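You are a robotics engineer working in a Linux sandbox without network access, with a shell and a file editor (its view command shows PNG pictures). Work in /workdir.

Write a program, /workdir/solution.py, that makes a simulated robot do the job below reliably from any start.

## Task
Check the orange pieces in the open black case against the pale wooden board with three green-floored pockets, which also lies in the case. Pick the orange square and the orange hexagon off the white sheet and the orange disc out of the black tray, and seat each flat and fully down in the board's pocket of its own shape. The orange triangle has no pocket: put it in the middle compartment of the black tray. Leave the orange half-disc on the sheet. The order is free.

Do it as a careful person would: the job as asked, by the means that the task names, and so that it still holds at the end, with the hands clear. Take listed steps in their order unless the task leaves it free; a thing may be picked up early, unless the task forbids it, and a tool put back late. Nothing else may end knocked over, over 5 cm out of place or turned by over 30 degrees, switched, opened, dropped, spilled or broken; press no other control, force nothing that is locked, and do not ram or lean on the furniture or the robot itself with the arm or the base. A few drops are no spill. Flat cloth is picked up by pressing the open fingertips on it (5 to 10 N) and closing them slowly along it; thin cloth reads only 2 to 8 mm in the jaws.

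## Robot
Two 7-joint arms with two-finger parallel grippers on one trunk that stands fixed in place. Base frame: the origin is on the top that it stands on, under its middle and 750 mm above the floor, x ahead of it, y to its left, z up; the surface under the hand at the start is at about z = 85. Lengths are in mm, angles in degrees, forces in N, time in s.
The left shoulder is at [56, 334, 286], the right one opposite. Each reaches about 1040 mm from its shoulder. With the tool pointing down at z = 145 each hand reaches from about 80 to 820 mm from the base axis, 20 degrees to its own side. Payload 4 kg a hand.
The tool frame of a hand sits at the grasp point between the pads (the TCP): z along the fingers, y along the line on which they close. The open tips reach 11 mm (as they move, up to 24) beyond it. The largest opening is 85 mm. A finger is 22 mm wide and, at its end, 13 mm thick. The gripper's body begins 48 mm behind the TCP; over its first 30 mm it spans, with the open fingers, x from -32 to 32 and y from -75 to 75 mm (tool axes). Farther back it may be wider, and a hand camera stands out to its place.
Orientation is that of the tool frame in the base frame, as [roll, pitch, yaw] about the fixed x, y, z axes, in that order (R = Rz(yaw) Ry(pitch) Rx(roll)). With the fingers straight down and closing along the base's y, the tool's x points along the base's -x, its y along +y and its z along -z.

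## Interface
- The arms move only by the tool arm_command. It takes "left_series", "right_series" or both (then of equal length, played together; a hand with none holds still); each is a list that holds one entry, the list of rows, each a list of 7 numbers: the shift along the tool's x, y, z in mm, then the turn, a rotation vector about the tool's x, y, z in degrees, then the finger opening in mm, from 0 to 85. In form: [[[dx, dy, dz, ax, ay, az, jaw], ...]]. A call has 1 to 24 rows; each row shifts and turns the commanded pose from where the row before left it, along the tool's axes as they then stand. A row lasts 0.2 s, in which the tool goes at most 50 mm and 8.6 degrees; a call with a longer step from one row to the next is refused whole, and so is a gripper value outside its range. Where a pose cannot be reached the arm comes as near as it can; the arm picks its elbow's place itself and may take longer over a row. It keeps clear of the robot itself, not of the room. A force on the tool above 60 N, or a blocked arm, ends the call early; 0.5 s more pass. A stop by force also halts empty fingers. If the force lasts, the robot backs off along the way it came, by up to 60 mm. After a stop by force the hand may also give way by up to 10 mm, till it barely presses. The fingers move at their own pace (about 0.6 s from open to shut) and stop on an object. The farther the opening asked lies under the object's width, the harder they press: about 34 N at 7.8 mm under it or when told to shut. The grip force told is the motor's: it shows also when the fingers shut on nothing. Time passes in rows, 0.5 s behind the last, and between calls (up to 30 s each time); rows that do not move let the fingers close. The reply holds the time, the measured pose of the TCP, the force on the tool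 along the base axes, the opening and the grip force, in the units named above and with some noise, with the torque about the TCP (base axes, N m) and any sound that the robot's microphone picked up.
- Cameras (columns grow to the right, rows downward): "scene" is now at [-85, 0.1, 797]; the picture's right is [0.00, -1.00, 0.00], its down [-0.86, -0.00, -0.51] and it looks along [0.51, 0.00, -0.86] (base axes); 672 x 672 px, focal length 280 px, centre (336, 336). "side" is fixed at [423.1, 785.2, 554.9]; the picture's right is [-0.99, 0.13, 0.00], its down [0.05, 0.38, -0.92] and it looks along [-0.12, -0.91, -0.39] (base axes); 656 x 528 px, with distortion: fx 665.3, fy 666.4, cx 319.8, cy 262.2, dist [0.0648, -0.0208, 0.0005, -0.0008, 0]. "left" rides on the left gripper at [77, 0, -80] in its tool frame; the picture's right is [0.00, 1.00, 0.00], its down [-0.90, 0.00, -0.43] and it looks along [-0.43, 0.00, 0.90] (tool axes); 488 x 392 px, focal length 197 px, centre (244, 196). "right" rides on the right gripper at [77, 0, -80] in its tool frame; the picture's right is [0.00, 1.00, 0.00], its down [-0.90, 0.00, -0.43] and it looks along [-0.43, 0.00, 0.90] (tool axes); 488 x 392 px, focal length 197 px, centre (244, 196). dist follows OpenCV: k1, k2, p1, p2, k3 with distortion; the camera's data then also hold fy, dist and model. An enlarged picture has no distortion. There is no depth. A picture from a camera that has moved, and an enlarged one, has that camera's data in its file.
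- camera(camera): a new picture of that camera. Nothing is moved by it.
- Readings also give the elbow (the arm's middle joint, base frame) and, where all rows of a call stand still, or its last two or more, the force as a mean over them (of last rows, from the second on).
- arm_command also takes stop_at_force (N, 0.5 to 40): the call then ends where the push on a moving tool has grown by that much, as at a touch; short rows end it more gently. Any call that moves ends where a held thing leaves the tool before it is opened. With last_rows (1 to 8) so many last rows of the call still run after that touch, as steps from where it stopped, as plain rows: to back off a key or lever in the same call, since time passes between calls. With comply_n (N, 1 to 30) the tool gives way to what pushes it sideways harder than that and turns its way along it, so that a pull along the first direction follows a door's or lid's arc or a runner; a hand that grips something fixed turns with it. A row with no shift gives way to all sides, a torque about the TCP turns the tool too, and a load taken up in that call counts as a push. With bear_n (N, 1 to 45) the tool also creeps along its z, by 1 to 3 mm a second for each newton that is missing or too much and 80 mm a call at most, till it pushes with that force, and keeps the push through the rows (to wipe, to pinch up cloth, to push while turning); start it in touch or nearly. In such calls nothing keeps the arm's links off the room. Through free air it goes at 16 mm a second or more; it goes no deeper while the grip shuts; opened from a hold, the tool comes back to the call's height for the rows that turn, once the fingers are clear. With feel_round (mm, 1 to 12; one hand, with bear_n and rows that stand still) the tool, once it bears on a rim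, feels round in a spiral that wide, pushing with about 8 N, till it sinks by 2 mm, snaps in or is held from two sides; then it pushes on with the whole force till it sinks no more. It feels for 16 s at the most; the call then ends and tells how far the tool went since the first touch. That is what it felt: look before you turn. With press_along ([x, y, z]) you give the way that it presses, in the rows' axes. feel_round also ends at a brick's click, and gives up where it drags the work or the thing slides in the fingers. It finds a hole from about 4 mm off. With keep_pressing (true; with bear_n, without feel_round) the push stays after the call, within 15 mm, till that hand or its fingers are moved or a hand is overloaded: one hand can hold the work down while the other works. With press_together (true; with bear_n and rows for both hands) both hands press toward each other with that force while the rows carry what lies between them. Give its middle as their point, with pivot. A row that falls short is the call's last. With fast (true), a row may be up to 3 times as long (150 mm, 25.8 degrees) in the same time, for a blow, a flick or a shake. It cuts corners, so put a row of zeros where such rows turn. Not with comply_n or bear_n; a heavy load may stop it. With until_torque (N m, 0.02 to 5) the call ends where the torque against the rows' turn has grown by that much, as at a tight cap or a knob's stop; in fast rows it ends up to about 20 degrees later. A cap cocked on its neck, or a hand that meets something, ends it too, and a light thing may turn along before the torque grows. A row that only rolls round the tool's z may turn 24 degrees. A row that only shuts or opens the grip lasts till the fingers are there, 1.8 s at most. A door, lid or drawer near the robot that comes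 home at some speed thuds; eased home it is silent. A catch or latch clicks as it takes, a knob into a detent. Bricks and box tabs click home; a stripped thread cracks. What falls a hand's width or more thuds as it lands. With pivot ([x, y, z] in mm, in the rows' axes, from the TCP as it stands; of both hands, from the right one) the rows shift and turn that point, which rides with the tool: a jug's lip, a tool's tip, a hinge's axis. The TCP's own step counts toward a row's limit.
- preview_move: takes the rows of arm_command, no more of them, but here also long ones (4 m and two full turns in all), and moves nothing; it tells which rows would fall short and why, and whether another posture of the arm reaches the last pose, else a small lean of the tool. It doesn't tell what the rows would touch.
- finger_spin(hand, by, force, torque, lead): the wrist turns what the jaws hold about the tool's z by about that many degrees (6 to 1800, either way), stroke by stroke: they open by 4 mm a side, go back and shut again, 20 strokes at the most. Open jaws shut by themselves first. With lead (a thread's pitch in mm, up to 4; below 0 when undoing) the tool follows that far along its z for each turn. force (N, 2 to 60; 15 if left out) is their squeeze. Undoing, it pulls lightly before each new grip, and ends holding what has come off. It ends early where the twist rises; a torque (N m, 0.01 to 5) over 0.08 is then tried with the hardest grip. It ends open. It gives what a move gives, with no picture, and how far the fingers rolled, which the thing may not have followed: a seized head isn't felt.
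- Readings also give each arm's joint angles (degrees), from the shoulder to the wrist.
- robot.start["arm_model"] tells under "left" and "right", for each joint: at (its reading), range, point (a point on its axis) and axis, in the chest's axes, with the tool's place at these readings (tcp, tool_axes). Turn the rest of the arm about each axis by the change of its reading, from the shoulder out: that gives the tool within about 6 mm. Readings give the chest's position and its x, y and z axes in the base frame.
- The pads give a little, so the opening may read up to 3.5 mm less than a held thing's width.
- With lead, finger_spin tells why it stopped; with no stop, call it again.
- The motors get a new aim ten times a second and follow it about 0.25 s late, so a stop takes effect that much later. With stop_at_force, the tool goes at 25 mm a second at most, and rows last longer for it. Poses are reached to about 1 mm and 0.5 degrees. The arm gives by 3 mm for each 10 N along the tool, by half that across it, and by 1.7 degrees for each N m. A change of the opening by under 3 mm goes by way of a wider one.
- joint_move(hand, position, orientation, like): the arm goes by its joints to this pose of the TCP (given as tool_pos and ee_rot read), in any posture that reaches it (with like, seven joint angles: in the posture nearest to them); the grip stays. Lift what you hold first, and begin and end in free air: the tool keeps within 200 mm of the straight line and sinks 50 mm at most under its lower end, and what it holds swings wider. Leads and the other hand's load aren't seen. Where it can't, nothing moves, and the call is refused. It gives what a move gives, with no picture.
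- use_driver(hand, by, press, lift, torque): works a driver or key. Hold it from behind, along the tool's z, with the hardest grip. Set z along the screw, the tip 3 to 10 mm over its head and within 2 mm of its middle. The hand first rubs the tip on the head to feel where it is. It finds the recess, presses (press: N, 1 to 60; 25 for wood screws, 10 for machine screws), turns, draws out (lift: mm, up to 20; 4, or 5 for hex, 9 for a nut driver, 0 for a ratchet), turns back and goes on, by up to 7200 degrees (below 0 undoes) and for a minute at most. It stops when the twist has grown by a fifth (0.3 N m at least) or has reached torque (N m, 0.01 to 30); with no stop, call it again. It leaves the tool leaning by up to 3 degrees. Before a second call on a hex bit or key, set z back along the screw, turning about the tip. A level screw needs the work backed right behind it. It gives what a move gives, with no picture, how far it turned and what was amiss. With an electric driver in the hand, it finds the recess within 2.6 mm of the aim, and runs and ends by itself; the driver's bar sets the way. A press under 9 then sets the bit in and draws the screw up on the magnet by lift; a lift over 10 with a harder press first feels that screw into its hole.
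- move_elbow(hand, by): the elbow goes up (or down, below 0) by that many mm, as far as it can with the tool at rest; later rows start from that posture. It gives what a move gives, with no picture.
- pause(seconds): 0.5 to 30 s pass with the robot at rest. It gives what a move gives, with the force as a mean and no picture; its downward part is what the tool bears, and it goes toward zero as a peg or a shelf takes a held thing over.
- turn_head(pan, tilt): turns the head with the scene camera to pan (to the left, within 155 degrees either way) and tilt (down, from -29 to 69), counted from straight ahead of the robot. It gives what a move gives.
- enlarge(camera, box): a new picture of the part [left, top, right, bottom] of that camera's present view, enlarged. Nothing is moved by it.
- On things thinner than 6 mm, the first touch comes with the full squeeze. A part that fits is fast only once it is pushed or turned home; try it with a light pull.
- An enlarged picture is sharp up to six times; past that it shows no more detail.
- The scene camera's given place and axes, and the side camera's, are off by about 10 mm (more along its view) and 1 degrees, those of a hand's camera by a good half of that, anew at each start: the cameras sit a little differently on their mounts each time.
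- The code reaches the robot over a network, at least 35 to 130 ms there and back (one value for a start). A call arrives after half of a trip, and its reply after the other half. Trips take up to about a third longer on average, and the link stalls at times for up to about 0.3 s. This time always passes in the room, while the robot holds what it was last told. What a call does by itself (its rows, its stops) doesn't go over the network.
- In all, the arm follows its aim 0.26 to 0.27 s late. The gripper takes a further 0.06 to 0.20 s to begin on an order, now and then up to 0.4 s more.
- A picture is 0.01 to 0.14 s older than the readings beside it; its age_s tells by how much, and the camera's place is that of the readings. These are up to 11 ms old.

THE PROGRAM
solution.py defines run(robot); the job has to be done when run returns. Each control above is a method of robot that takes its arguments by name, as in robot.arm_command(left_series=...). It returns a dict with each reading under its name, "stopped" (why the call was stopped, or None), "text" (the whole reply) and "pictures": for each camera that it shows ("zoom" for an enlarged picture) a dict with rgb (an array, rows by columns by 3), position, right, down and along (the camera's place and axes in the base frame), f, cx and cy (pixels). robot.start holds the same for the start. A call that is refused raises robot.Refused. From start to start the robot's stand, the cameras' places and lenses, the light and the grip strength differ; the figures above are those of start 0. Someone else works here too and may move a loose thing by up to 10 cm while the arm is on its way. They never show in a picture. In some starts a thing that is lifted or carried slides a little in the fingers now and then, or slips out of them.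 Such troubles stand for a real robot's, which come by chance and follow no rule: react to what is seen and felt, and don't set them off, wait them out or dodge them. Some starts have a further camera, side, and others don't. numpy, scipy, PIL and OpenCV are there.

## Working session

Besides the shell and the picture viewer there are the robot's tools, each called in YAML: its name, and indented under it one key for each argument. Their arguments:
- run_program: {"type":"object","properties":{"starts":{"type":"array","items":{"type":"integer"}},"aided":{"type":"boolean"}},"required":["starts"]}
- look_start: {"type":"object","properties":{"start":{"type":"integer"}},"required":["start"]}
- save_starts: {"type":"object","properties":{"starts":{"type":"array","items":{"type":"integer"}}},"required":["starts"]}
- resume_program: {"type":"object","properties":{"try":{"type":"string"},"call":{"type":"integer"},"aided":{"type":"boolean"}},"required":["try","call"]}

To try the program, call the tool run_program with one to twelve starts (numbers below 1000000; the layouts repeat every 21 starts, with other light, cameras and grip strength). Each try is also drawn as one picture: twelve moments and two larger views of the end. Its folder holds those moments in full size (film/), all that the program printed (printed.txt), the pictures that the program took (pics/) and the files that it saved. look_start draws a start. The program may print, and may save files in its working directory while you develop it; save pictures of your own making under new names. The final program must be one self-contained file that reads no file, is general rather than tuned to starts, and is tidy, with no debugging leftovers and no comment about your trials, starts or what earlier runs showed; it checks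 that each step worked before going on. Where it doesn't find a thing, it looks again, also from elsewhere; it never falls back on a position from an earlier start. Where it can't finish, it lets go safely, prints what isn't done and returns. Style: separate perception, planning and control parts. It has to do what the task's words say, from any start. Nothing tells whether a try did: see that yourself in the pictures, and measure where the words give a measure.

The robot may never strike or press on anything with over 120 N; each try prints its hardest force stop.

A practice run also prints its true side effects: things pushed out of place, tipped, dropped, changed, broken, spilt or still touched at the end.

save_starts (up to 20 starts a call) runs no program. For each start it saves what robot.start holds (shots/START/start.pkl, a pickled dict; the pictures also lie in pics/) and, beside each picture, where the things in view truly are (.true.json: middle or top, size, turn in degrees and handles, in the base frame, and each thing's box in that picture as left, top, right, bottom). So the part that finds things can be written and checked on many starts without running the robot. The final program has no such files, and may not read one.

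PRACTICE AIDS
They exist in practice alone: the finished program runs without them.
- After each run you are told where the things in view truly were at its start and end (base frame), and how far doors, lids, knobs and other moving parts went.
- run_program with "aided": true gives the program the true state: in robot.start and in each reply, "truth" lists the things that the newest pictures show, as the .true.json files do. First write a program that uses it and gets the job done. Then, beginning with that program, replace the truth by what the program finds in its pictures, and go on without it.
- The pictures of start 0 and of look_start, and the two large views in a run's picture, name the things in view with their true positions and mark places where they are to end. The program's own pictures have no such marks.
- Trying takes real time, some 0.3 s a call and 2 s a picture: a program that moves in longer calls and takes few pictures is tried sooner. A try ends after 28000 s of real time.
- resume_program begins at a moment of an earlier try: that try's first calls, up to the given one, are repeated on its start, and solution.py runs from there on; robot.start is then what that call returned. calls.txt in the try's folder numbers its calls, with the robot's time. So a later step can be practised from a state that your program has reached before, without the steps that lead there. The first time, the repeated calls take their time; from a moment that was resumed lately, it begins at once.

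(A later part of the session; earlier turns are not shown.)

View /workdir/m1.png

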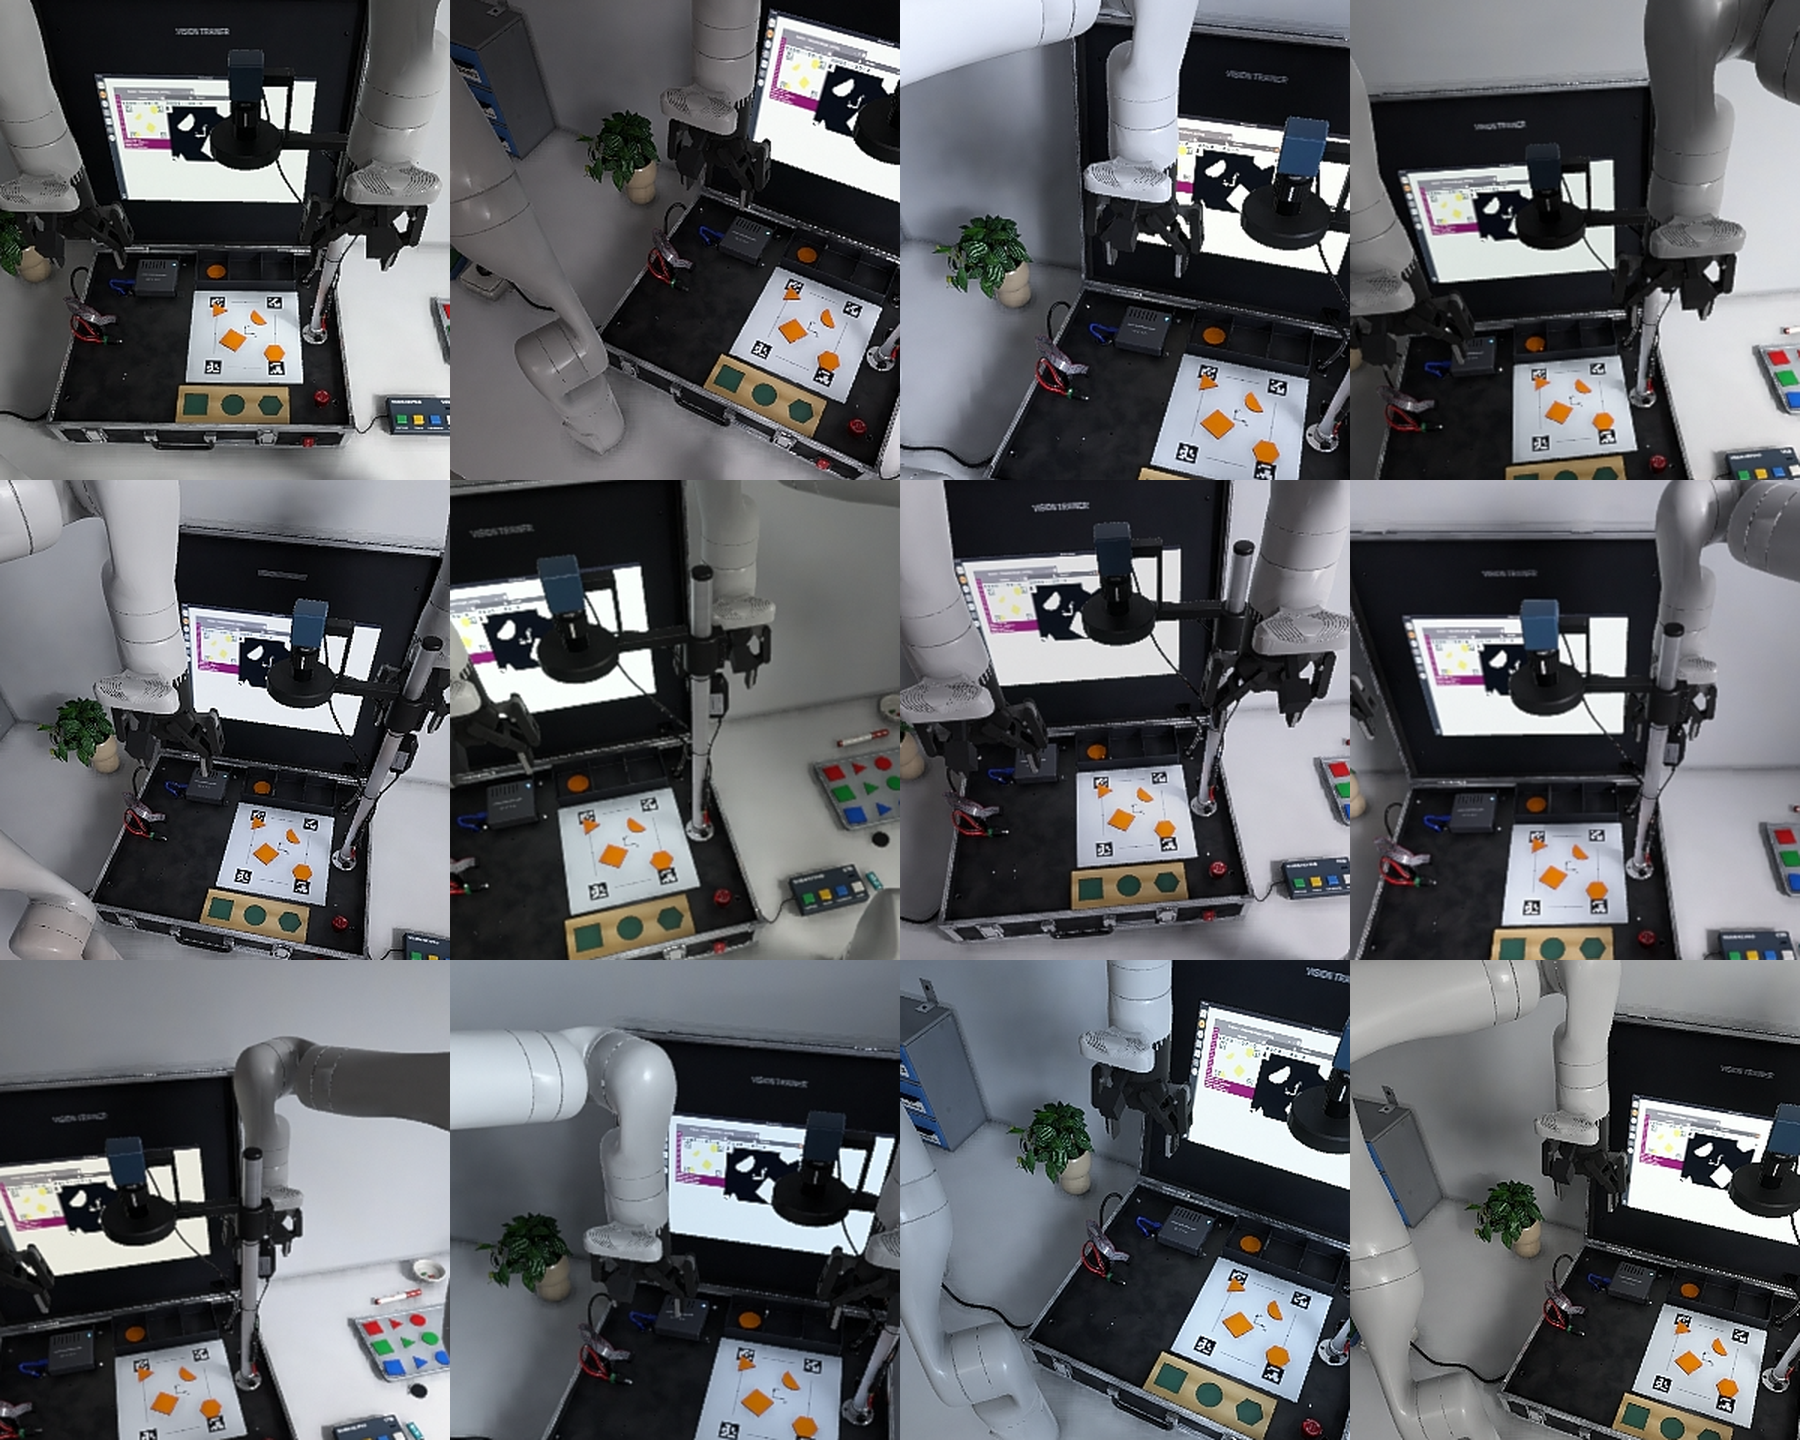

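View /workdir/m2.png

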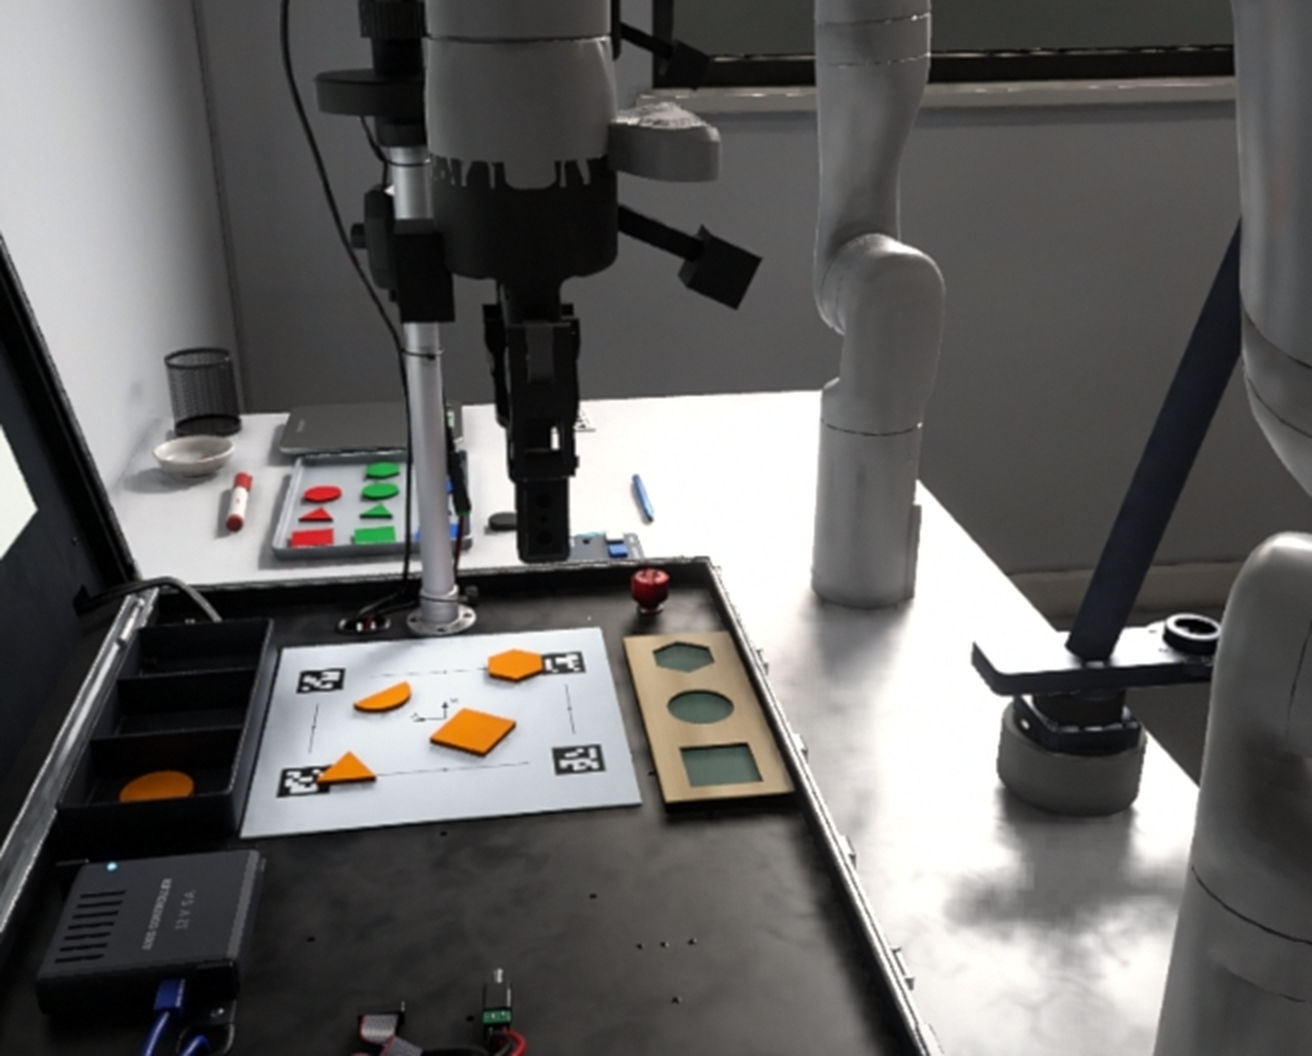

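View /workdir/m3.png

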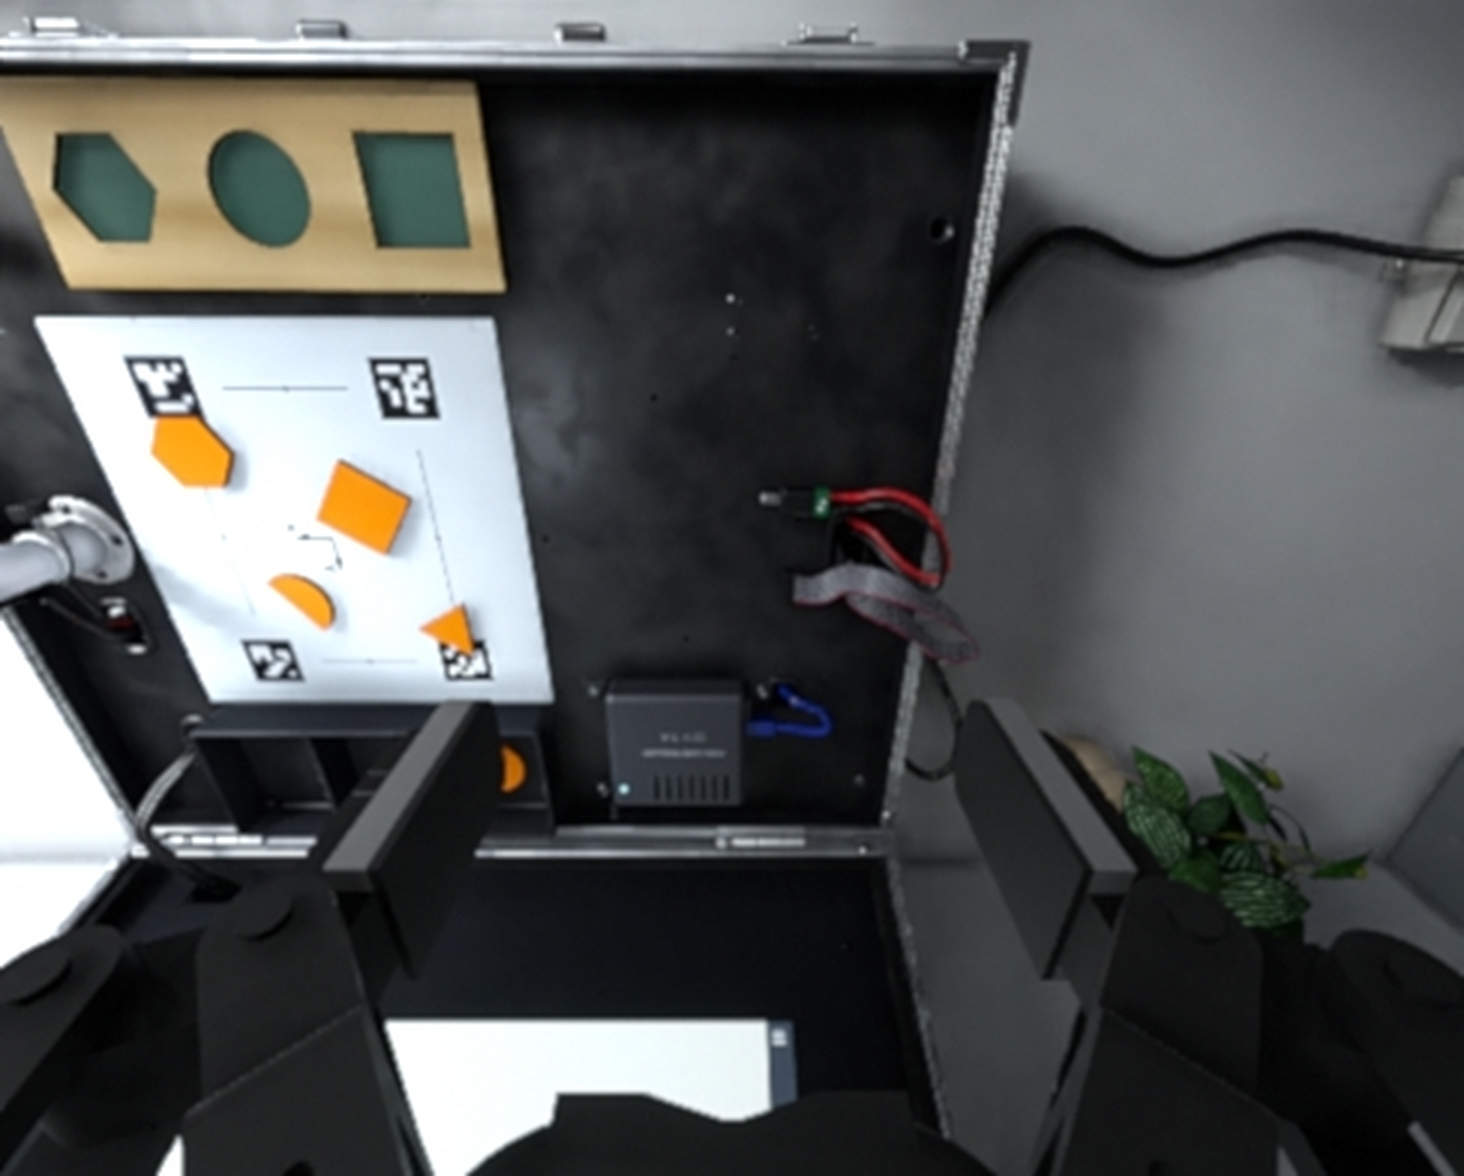

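```bash
cd /workdir; python3 -c "
import json,glob,pickle
seen={}
for f in sorted(glob.glob('shots/*/pics/*.true.json')):
    for x in json.load(open(f))['things']:
        seen.setdefault(x['name'],(f,x))
for k,v in seen.items(): print(v)
for s in range(20):
    d=pickle.load(open(f'shots/{s}/start.pkl','rb')); p=d['pictures']['side']
    print(s,p['position'],p['along'],p['f'],p['rgb'].shape,d['left_elbow'],d['right_elbow'],d['left_joint angles'],d['right_joint angles'])
from PIL import Image
ims=[Image.open(f'shots/{s}/pics/000_side.png') for s in range(1,10)]
W=Image.new('RGB',(656*3,528*3))
for i,m in enumerate(ims): W.paste(m,((i%3)*656,(i//3)*528))
W.save('m1.png')
"
```

```text
('shots/0/pics/000_left.true.json', {'name': 'triangle piece', 'centre': [510.0, 55.0, 91.0], 'size': [32.0, 37.0, 5.0], 'yaw': -90.0, 'tilt': 0, 'foot_top_z': [88.0, 93.0], 'box': [140, 201, 158, 218]})
('shots/0/pics/000_left.true.json', {'name': 'sorting tray middle compartment', 'top': [618.0, 2.0, 88.0], 'size': [68.0, 88.0], 'yaw': -90.0})
('shots/0/pics/000_left.true.json', {'name': 'square piece', 'centre': [431.0, 25.0, 91.0], 'size': [41.0, 41.0, 5.0], 'yaw': -123.0, 'tilt': 0, 'foot_top_z': [88.0, 93.0], 'box': [105, 153, 138, 185]})
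('shots/0/pics/000_left.true.json', {'name': 'shape board square pocket', 'top': [279.0, 90.0, 91.0], 'size': [45.0, 45.0], 'yaw': -90.0})
('shots/0/pics/000_left.true.json', {'name': 'disc piece', 'centre': [621.0, 69.0, 92.0], 'size': [41.0, 41.0, 5.0], 'yaw': -90.0, 'tilt': 0, 'foot_top_z': [89.0, 94.0], 'box': [168, 248, 175, 263]})
('shots/0/pics/000_left.true.json', {'name': 'shape board disc pocket', 'top': [279.0, 20.0, 91.0], 'size': [45.0, 45.0], 'yaw': -90.0})
('shots/0/pics/000_left.true.json', {'name': 'hexagon piece', 'centre': [399.0, -60.0, 91.0], 'size': [44.0, 38.0, 5.0], 'yaw': -90.0, 'tilt': 0, 'foot_top_z': [88.0, 93.0], 'box': [50, 139, 79, 163]})
('shots/0/pics/000_left.true.json', {'name': 'shape board hexagon pocket', 'top': [279.0, -50.0, 91.0], 'size': [45.0, 45.0], 'yaw': -90.0})
('shots/0/pics/000_left.true.json', {'name': 'light dimmer', 'centre': [472.0, -173.0, 377.0], 'moves': 'turns', 'axis': [0.0, 0.23, 0.97], 'pivot': [472.0, -181.0, 342.0], 'now': 0.0, 'shut_open': [0.0, 50.0]})
('shots/0/pics/000_left.true.json', {'name': 'dimmer knob', 'centre': [489.0, -177.0, 377.0], 'handles': [[491.0, -178.0, 377.0]], 'moves': 'turns', 'axis': [-0.97, 0.24, 0.0], 'pivot': [483.0, -176.0, 377.0], 'now': 180.0, 'shut_open': [0.0, 270.0]})
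('shots/0/pics/000_left.true.json', {'name': 'focus ring', 'centre': [450.0, 0.0, 526.0], 'handles': [[450.0, 0.0, 526.0]], 'moves': 'turns', 'axis': [0.0, 0.0, 1.0], 'pivot': [450.0, 0.0, 526.0], 'now': 0.0, 'shut_open': [-60.0, 60.0]})
('shots/0/pics/000_left.true.json', {'name': 'black supply lead', 'centre': [440.0, 326.0, 111.0], 'corners': [[466.0, 345.0, 123.0], [440.0, 347.0, 126.0], [420.0, 319.0, 111.0], [428.0, 290.0, 91.0]], 'top_z': 127.0, 'box': [276, 167, 315, 198]})
('shots/0/pics/000_left.true.json', {'name': 'red supply lead', 'centre': [435.0, 327.0, 109.0], 'corners': [[460.0, 347.0, 120.0], [447.0, 352.0, 123.0], [415.0, 316.0, 107.0], [422.0, 290.0, 91.0]], 'top_z': 123.0, 'box': [276, 163, 317, 194]})
('shots/0/pics/000_left.true.json', {'name': 'barrel plug', 'centre': [424.0, 272.0, 91.0], 'size': [38.0, 14.0, 12.0], 'yaw': -93.0, 'tilt': 0, 'foot_top_z': [85.0, 97.0], 'box': [254, 162, 277, 172]})
('shots/0/pics/000_left.true.json', {'name': 'ribbon cable', 'centre': [471.0, 336.0, 119.0], 'moves': 'turns', 'axis': [0.25, -0.14, 0.96], 'pivot': [487.0, 366.0, 121.0], 'now': 0.0, 'shut_open': [-70.0, 70.0], 'box': [285, 189, 321, 211]})
('shots/1/pics/000_left.true.json', {'name': 'case monitor', 'centre': [708.0, 127.0, 318.0], 'handles': [[737.0, 130.0, 539.0]], 'moves': 'turns', 'axis': [0.0, -1.0, 0.0], 'pivot': [630.0, 50.0, 107.0], 'now': -0.0, 'shut_open': [0.0, 24.0], 'box': [0, 270, 343, 392]})
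('shots/13/pics/000_left.true.json', {'name': 'black sorting tray', 'centre': [568.0, 52.0, 101.0], 'size': [224.0, 96.0, 32.0], 'yaw': -90.0, 'tilt': 0, 'foot_top_z': [85.0, 117.0], 'box': [91, 219, 216, 268]})
('shots/13/pics/000_left.true.json', {'name': 'semicircle piece', 'centre': [437.0, 26.0, 91.0], 'size': [43.0, 22.0, 5.0], 'yaw': 37.0, 'tilt': 0, 'foot_top_z': [88.0, 93.0], 'box': [119, 174, 141, 194]})
('shots/13/pics/000_left.true.json', {'name': 'black thumb screw', 'centre': [378.0, -99.0, 104.0], 'handles': [[378.0, -99.0, 104.0]], 'moves': 'turns', 'axis': [-0.99, -0.12, 0.0], 'pivot': [389.0, -98.0, 104.0], 'now': -0.0, 'shut_open': [0.0, 180.0], 'box': [35, 148, 51, 158]})
('shots/13/pics/000_left.true.json', {'name': 'white sheet', 'centre': [400.0, 50.0, 87.0], 'size': [230.0, 235.0, 3.0], 'yaw': -90.0, 'tilt': 0, 'foot_top_z': [85.0, 88.0], 'box': [47, 83, 213, 220]})
('shots/3/pics/000_left.true.json', {'name': 'stop button rim', 'centre': [289.0, -146.0, 104.0], 'handles': [[289.0, -146.0, 105.0]], 'moves': 'turns', 'axis': [0.0, 0.0, -1.0], 'pivot': [289.0, -146.0, 105.0], 'now': -0.0, 'shut_open': [0.0, 50.0], 'box': [44, 111, 70, 130]})
('shots/3/pics/000_left.true.json', {'name': 'emergency stop button', 'centre': [289.0, -146.0, 104.0], 'handles': [[289.0, -146.0, 114.0]], 'moves': 'slides', 'axis': [0.0, 0.0, -1.0], 'now': -0.0, 'shut_open': [0.0, 4.0], 'box': [44, 114, 60, 129]})
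0 [423.1 785.2 554.9] [-0.121  -0.9149 -0.385 ] 665.3 (528, 656, 3) [219.4, 496.0, 641.0] [93.8, -331.8, 704.9] [-42.9, 34.0, -97.4, 93.3, 33.7, 91.4, 125.0] [9.5, 4.9, -25.6, 86.4, 2.2, 89.2, 144.9]
1 [  77.1 1165.8  616.7] [ 0.161  -0.9348 -0.3165] 711.7 (528, 656, 3) [144.8, 462.6, 674.5] [296.0, -261.7, 627.6] [119.3, -22.7, 82.0, 98.5, 22.6, 85.2, 140.0] [17.5, 35.8, -25.1, 54.4, 14.4, 92.2, 142.3]
2 [438.8 680.6 573.8] [-0.2072 -0.8772 -0.4332] 592.7 (528, 656, 3) [169.3, 343.1, 692.0] [233.5, -395.3, 663.9] [-2.2, 16.0, -36.4, 79.5, 9.4, 87.5, 146.5] [-17.9, 26.4, -49.2, 81.2, 19.9, 81.3, 148.7]
3 [220.3 756.8 530.4] [ 0.2626 -0.8933 -0.3648] 711.7 (528, 656, 3) [58.9, 338.5, 705.0] [97.4, -333.5, 704.8] [24.6, -0.4, -4.2, 92.2, 0.0, 88.2, 151.2] [9.3, 5.3, -26.5, 82.5, 2.4, 92.8, 144.5]
4 [  31.5 1445.2  834.3] [ 0.1571 -0.9081 -0.3882] 711.7 (528, 656, 3) [63.9, 409.9, 699.3] [274.9, -319.5, 650.4] [87.9, -11.7, 50.7, 96.6, 9.1, 90.9, 142.3] [4.4, 30.9, -35.7, 60.3, 17.4, 93.6, 145.1]
5 [ 105.1 1046.4  583.8] [ 0.143  -0.9401 -0.3096] 711.7 (528, 656, 3) [96.5, 330.4, 705.8] [247.7, -391.2, 654.7] [10.2, 5.5, -25.6, 86.9, 2.4, 88.1, 144.2] [-15.7, 28.8, -52.8, 75.4, 22.6, 86.5, 145.1]
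6 [498.9 759.5 458. ] [-0.2106 -0.9337 -0.2895] 633.7 (528, 656, 3) [65.1, 335.8, 706.3] [73.0, -331.5, 707.6] [22.7, 0.2, -6.5, 94.7, 0.0, 85.1, 150.7] [21.9, 1.6, -8.9, 85.7, 0.2, 92.7, 149.2]
7 [ 429.3  324.7 1036.5] [-0.1767 -0.3435 -0.9224] 686.5 (528, 656, 3) [200.4, 275.8, 678.1] [278.4, -332.0, 644.8] [24.3, 20.5, 49.5, 78.6, -15.4, 87.8, -156.1] [2.2, 32.3, -38.7, 67.5, 19.5, 86.4, 142.6]
8 [539.5 731.9 442.2] [-0.3102 -0.9117 -0.2694] 636.3 (528, 656, 3) [137.6, 356.5, 699.6] [298.2, -392.0, 624.9] [-13.0, 11.5, -40.1, 86.1, 7.4, 85.1, 152.8] [-12.5, 36.6, -50.1, 72.3, 27.5, 83.1, 145.0]
9 [ 315.7  104.3 1056.6] [ 0.0118 -0.1062 -0.9943] 590.5 (528, 656, 3) [159.3, 371.7, 692.7] [128.3, -305.7, 699.2] [-18.8, 15.4, -49.6, 93.7, 12.0, 76.5, 147.4] [22.4, 10.1, -18.5, 80.6, 3.2, 89.7, 139.4]
10 [128.4 848.1 470.7] [ 0.2999 -0.9116 -0.2812] 711.7 (528, 656, 3) [182.0, 463.7, 667.0] [335.8, -328.2, 603.9] [-44.2, 26.2, -75.1, 84.0, 25.3, 88.9, 150.2] [1.4, 41.7, -37.9, 51.9, 24.1, 92.7, 149.6]
11 [ 91.7 763.8 514.7] [ 0.2235 -0.9107 -0.3474] 611.5 (528, 656, 3) [215.1, 460.5, 656.0] [238.3, -376.9, 664.1] [-37.4, 29.9, -76.3, 79.4, 29.0, 92.5, 144.5] [-12.5, 26.7, -48.2, 69.1, 19.6, 92.2, 148.3]
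12 [249.1 787.1 467.3] [ 0.2308 -0.9307 -0.2838] 711.7 (528, 656, 3) [140.4, 328.9, 697.8] [93.5, -328.6, 705.8] [5.0, 11.4, -19.5, 91.3, 3.9, 78.0, 155.1] [11.9, 4.5, -22.4, 88.4, 1.7, 87.4, 145.6]
13 [567.2 777.5 535.5] [-0.3199 -0.8662 -0.3839] 701.2 (528, 656, 3) [158.0, 432.1, 678.1] [296.2, -265.6, 627.5] [-41.2, 20.5, -79.0, 91.9, 20.2, 84.4, 140.9] [17.1, 36.1, -23.2, 63.2, 13.5, 83.2, 142.1]
14 [ -66.1  173.6 1334.6] [ 0.2972 -0.1818 -0.9373] 711.7 (528, 656, 3) [207.3, 472.7, 656.1] [245.9, -352.6, 662.4] [-40.9, 29.7, -91.7, 89.9, 29.8, 90.8, 129.4] [-4.9, 27.6, -42.3, 62.0, 18.3, 96.5, 148.1]
15 [628.3 717.1 434.1] [-0.4104 -0.8739 -0.2607] 693.5 (528, 656, 3) [161.8, 337.0, 694.0] [289.1, -335.8, 641.6] [-0.7, 14.8, -32.4, 82.5, 7.9, 85.0, 148.5] [0.0, 33.4, -40.4, 73.2, 21.2, 80.8, 141.0]
16 [123.7 704.  521.7] [ 0.1622 -0.9152 -0.3689] 618.3 (528, 656, 3) [165.4, 334.5, 691.9] [239.1, -392.4, 658.9] [0.7, 15.0, -31.0, 82.7, 7.7, 84.3, 148.4] [-16.6, 27.6, -51.1, 77.6, 21.3, 84.6, 146.7]
17 [237.8 792.4 450.9] [ 0.1867 -0.9464 -0.2636] 711.7 (528, 656, 3) [217.3, 457.3, 658.2] [329.9, -344.0, 609.3] [-36.4, 29.1, -85.8, 91.2, 29.0, 86.8, 129.5] [-1.4, 40.5, -39.9, 53.5, 24.7, 92.9, 150.3]
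18 [219.8 722.4 550.6] [ 0.2102 -0.8905 -0.4035] 711.7 (528, 656, 3) [184.9, 401.6, 682.8] [245.6, -412.2, 655.8] [-26.9, 20.4, -64.3, 93.5, 18.8, 77.9, 140.1] [-21.5, 29.4, -59.4, 77.5, 25.0, 86.8, 144.1]
19 [ 399.2 1025.1  714.5] [-0.0034 -0.908  -0.4189] 711.7 (528, 656, 3) [165.9, 357.8, 690.4] [226.4, -369.0, 671.1] [-10.5, 15.4, -43.5, 85.3, 10.7, 83.5, 146.8] [-11.3, 24.4, -43.3, 67.7, 16.5, 93.8, 151.8]
```

View /workdir/m1.png

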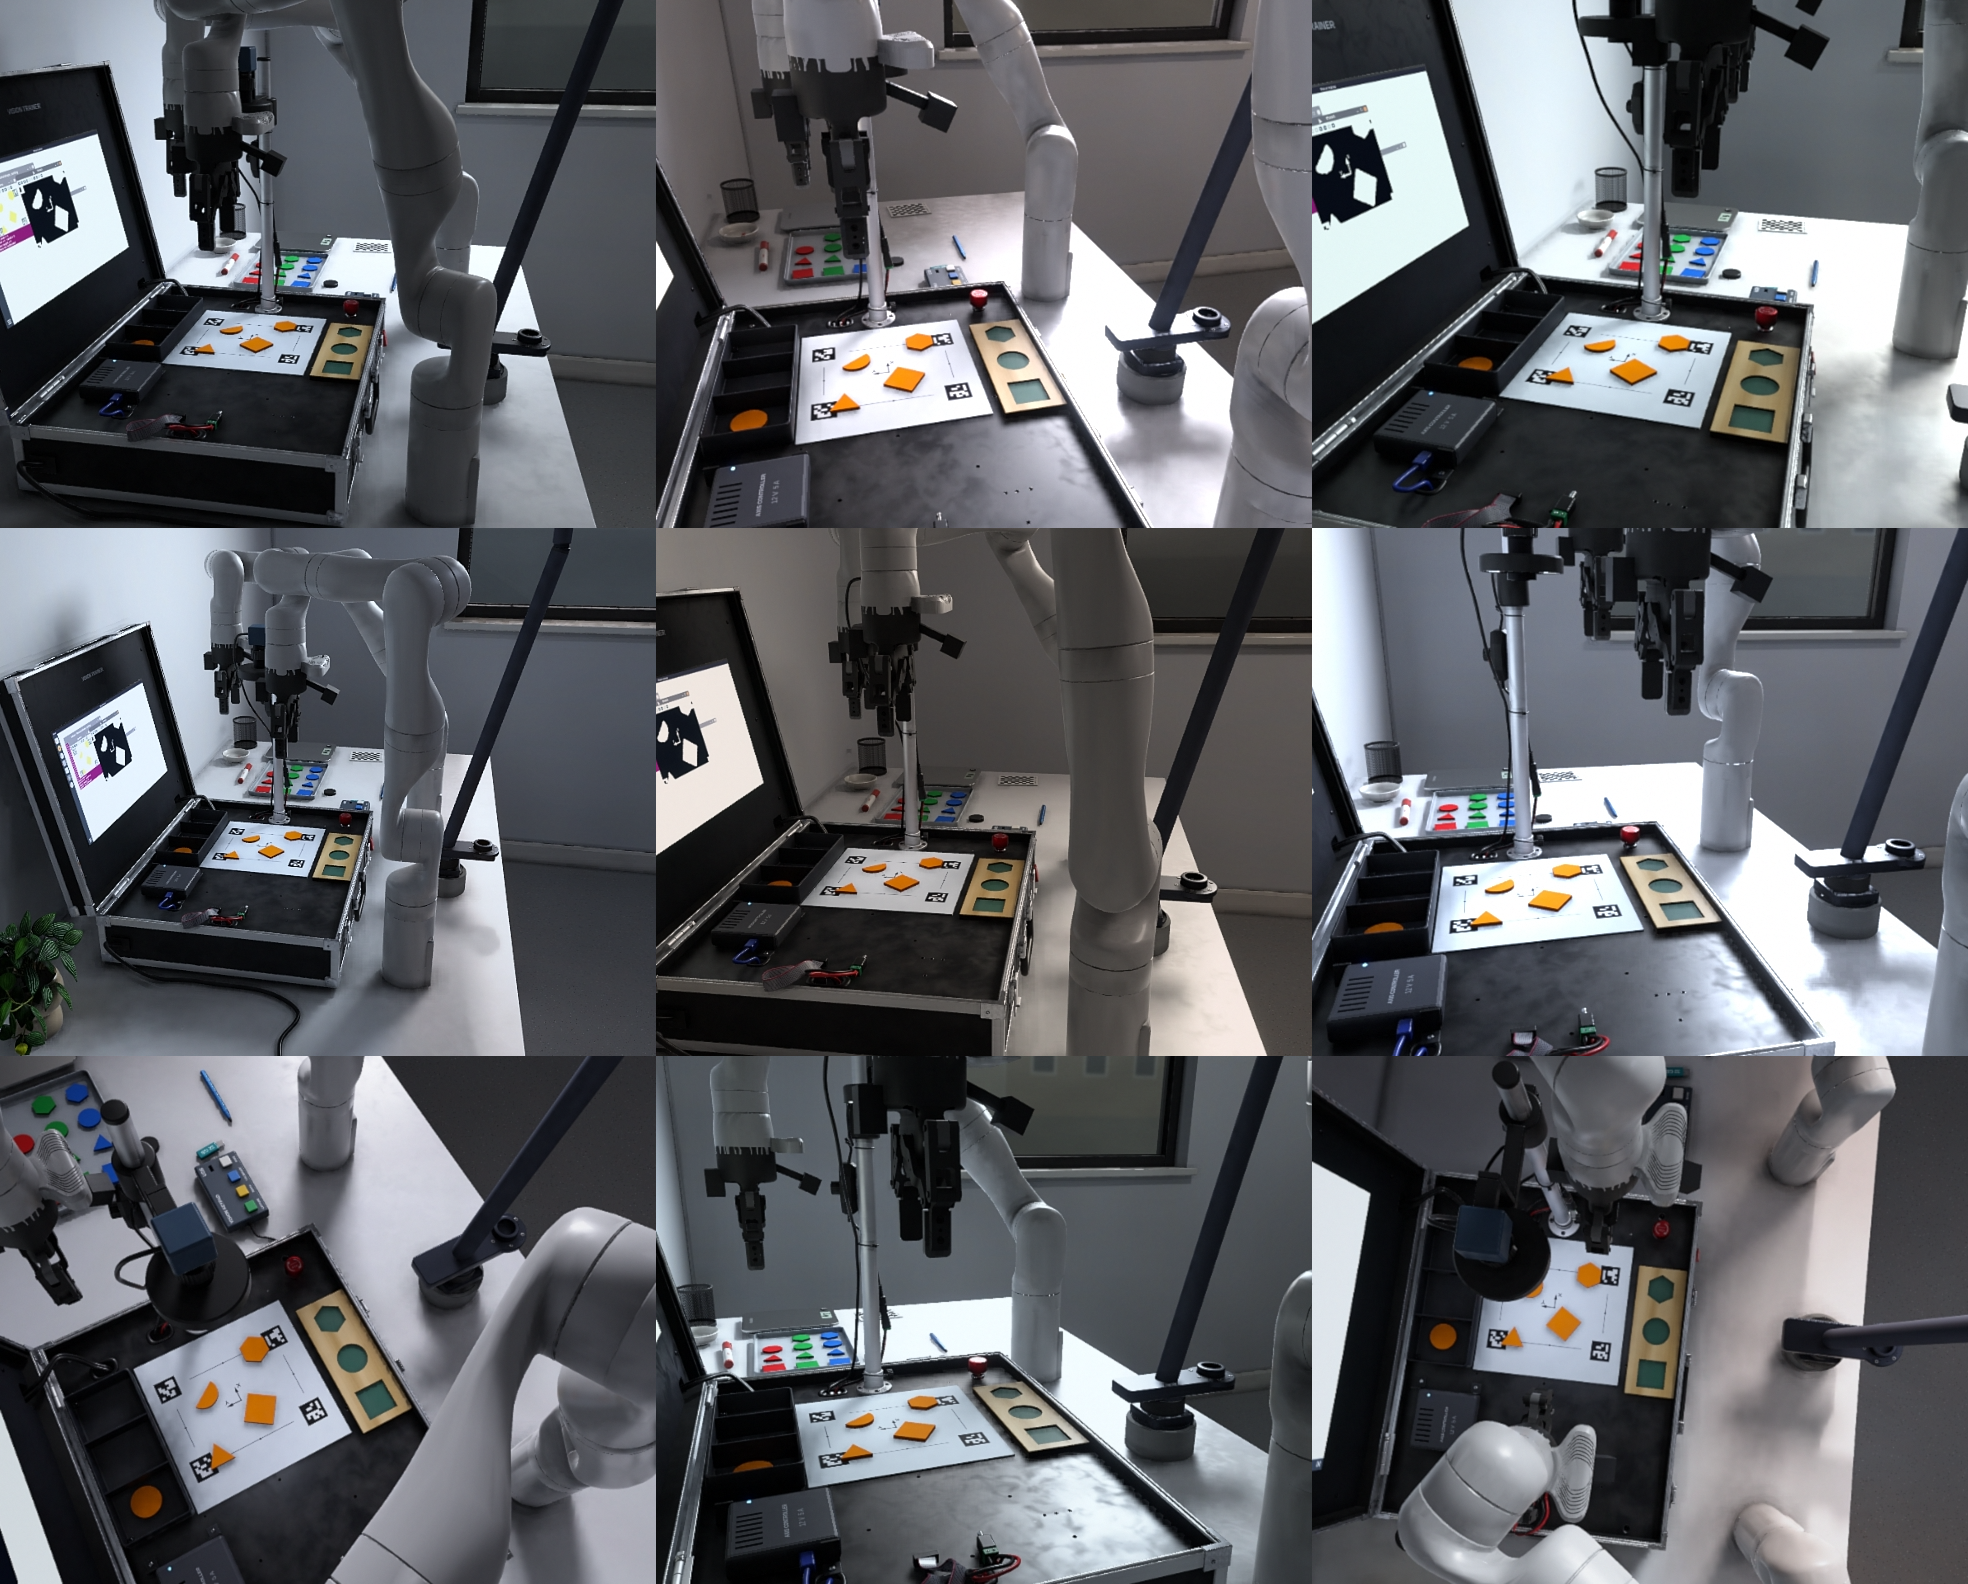

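```bash
cd /workdir; cat > solution.py <<'E'
import pickle, numpy as np
def run(robot):
    out={}
    print(robot.start.keys())
    r=robot.camera(camera='scene'); print(r['text'], r.keys(), r['pictures'].keys())
    for n,(c,b) in {'s1':('side',[100,0,320,177]),'s2':('side',[0,200,330,466]),'s3':('side',[330,280,550,457]),'c1':('scene',[230,60,460,290]),'c2':('scene',[250,240,420,410])}.items():
        r=robot.enlarge(camera=c,box=b)
        p=r['pictures']['zoom']; out[n]=p
        print(n,{k:(v.shape if k=='rgb' else v) for k,v in p.items()})
    print(r['text'])
    r=robot.enlarge(camera='left',box=[0,0,244,196]); p=r['pictures']['zoom']; out['l']=p
    print({k:(v.shape if k=='rgb' else v) for k,v in p.items()})
    r=robot.enlarge(camera='left',box=[50,50,100,150]); p=r['pictures']['zoom']; out['l2']=p
    print({k:(v.shape if k=='rgb' else v) for k,v in p.items()})
    r=robot.preview_move(left_series=[[[0,0,200,0,0,0,50],[-200,-100,0,0,0,0,50],[0,0,0,0,0,90,50]]]); print(r)
    r=robot.move_elbow(hand='left',by=-100); print(r['text'])
    r=robot.arm_command(left_series=[[[0,10,10,0,0,0,50]]*3]); print(r['text'],r.keys(),r['pictures'].keys())
    r=robot.move_elbow(hand='left',by=-100); print(r['text'])
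    r=robot.arm_command(left_series=[[[0,10,10,0,0,0,50]]*3]); print(r['text'],r.keys(),r['pictures'].keys())
    pickle.dump(out,open('out.pkl','wb'))
E
```

```text
(no output)
```

run_program:
  starts: [6]
  aided: true

```text
start 6: the program ran to its end; ended at 9 s after 13 calls; force stops 0; side effects: none; picture: runs/002_start6/film.png
truly, at the start (base frame, mm): triangle piece middle [510.0, 55.0, 91.0], turned -90.0 degrees; sorting tray middle compartment top [618.0, 2.0, 88.0], turned -90.0 degrees; square piece middle [431.0, 25.0, 91.0], turned -123.0 degrees; shape board square pocket top [279.0, 90.0, 91.0], turned -90.0 degrees; disc piece middle [621.0, 69.0, 92.0], turned -90.0 degrees; shape board disc pocket top [279.0, 20.0, 91.0], turned -90.0 degrees; hexagon piece middle [399.0, -60.0, 91.0], turned -90.0 degrees; shape board hexagon pocket top [279.0, -50.0, 91.0], turned -90.0 degrees; light dimmer middle [472.0, -173.0, 377.0], turned to 0.0 degrees (shut 0.0, open 50.0); dimmer knob middle [489.0, -177.0, 377.0], turned to 180.0 degrees (shut 0.0, open 270.0); focus ring middle [450.0, 0.0, 526.0], turned to 0.0 degrees (shut -60.0, open 60.0); barrel plug middle [424.0, 272.0, 91.0], turned -93.0 degrees; stop button rim middle [289.0, -146.0, 104.0], turned to -0.0 degrees (shut 0.0, open 50.0); emergency stop button middle [289.0, -146.0, 104.0], slid to -0.0 (shut 0.0, open 4.0); black supply lead middle [440.0, 326.0, 111.0]; red supply lead middle [435.0, 327.0, 109.0]
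truly, at the end (base frame, mm): triangle piece middle [510.0, 55.0, 91.0], turned -90.0 degrees; sorting tray middle compartment top [618.0, 2.0, 88.0], turned -90.0 degrees; square piece middle [431.0, 25.0, 91.0], turned -123.0 degrees; shape board square pocket top [279.0, 90.0, 91.0], turned -90.0 degrees; disc piece middle [621.0, 69.0, 92.0], turned -90.0 degrees; shape board disc pocket top [279.0, 20.0, 91.0], turned -90.0 degrees; hexagon piece middle [399.0, -60.0, 91.0], turned -90.0 degrees; shape board hexagon pocket top [279.0, -50.0, 91.0], turned -90.0 degrees; light dimmer middle [472.0, -173.0, 377.0], turned to 0.0 degrees (shut 0.0, open 50.0); dimmer knob middle [489.0, -177.0, 377.0], turned to 180.0 degrees (shut 0.0, open 270.0); focus ring middle [450.0, 0.0, 526.0], turned to 0.0 degrees (shut -60.0, open 60.0); barrel plug middle [424.0, 272.0, 91.0], turned -93.0 degrees; red supply lead middle [435.0, 327.0, 109.0]; black supply lead middle [440.0, 326.0, 111.0]; ribbon cable middle [471.0, 336.0, 119.0], turned to 0.0 degrees (shut -70.0, open 70.0); ribbon cable middle [478.0, 280.0, 92.0], turned to 0.0 degrees (shut -70.0, open 70.0)
truly, parts that move: light dimmer turns from 0 (shut) to 50 (open) degrees: 0 at the start, 0 to 0 on the way, 0 at the end; dimmer knob turns from 0 (shut) to 270 (open) degrees: 180 at the start, 180 to 180 on the way, 180 at the end; focus ring turns from -60 (shut) to 60 (open) degrees: 0 at the start, 0 to 0 on the way, 0 at the end; stop button rim turns from 0 (shut) to 50 (open) degrees: -0 at the start, -0 to -0 on the way, -0 at the end; emergency stop button slides from 0 (shut) to 4 (open) mm: -0 at the start, -0 to -0 on the way, -0 at the end; ribbon cable turns from -70 (shut) to 70 (open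) degrees: 0 at the start, 0 to 0 on the way, 0 at the end; ribbon cable turns from -70 (shut) to 70 (open) degrees: 0 at the start, 0 to 0 on the way, 0 at the end
 position: [0.2, -0.1, 285.8]
chest axes: [[1.0, 0.0, 0.0], [0.0, 1.0, 0.0], [0.0, 0.0, 1.0]]
head pan, tilt: [-5.3, 60.2] dict_keys(['stopped', 'text', 'time', 'left_tool_pos', 'left_ee_rot', 'left_force', 'left_torque', 'left_finger_gap', 'left_gripper_force', 'left_joint angles', 'left_elbow', 'right_tool_pos', 'right_ee_rot', 'right_force', 'right_torque', 'right_finger_gap', 'right_gripper_force', 'right_joint angles', 'right_elbow', "left joints allow a turn about the tool's z of", 'chest position', 'chest axes', 'head pan, tilt', 'truth', 'pictures']) dict_keys([])
time: 8.1
left_tool_pos: [333.0, 205.7, 340.1]
left_ee_rot: [180.0, 0.0, 179.9]
left_force: [0.4, -0.1, -0.2]
left_torque: [0.05, 0.03, 0.0]
left_finger_gap: 50.6
left_gripper_force: 0.1
left_joint angles: [-21.4, 59.9, -130.4, 100.5, 47.9, 117.3, 79.0]
left_elbow: [390.1, 476.2, 502.5]
right_tool_pos: [338.1, -164.8, 412.0]
right_ee_rot: [-180.0, 0.0, -180.0]
right_force: [0.7, 0.3, 0.1]
right_torque: [-0.02, 0.01, 0.02]
right_finger_gap: 85.2
right_gripper_force: 0.1
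right_joint angles: [21.9, 1.6, -8.9, 85.7, 0.2, 92.7, 149.2]
right_elbow: [73.0, -331.5, 707.6]
chest position: [0.2, -0.1, 285.8]
chest axes: [[1.0, 0.0, 0.0], [0.0, 1.0, 0.0], [0.0, 0.0, 1.0]]
head pan, tilt: [-5.3, 60.2]
time: 9.2
left_tool_pos: [333.7, 236.4, 310.2]
left_ee_rot: [180.0, 0.0, -180.0]
left_force: [-0.6, 0.6, -0.5]
left_torque: [-0.02, 0.0, 0.02]
left_finger_gap: 50.6
left_gripper_force: 0.1
left_joint angles: [-32.8, 57.4, -125.3, 106.6, 46.4, 108.2, 88.3]
left_elbow: [345.4, 534.6, 517.1]
right_tool_pos: [338.1, -164.8, 412.0]
right_ee_rot: [-180.0, 0.0, -180.0]
right_force: [-0.7, -0.1, -0.2]
right_torque: [0.03, 0.01, 0.05]
right_finger_gap: 85.2
right_gripper_force: 0.0
right_joint angles: [21.9, 1.5, -8.9, 85.8, 0.2, 92.7, 149.2]
right_elbow: [73.0, -331.5, 707.6]
left joints allow a turn about the tool's z of: [90.0, -360.0]
chest position: [0.2, -0.1, 285.8]
chest axes: [[1.0, 0.0, 0.0], [0.0, 1.0, 0.0], [0.0, 0.0, 1.0]]
head pan, tilt: [-5.3, 60.2] dict_keys(['stopped', 'text', 'time', 'left_tool_pos', 'left_ee_rot', 'left_force', 'left_torque', 'left_finger_gap', 'left_gripper_force', 'left_joint angles', 'left_elbow', 'right_tool_pos', 'right_ee_rot', 'right_force', 'right_torque', 'right_finger_gap', 'right_gripper_force', 'right_joint angles', 'right_elbow', "left joints allow a turn about the tool's z of", 'chest position', 'chest axes', 'head pan, tilt', 'truth', 'pictures']) dict_keys([])
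```

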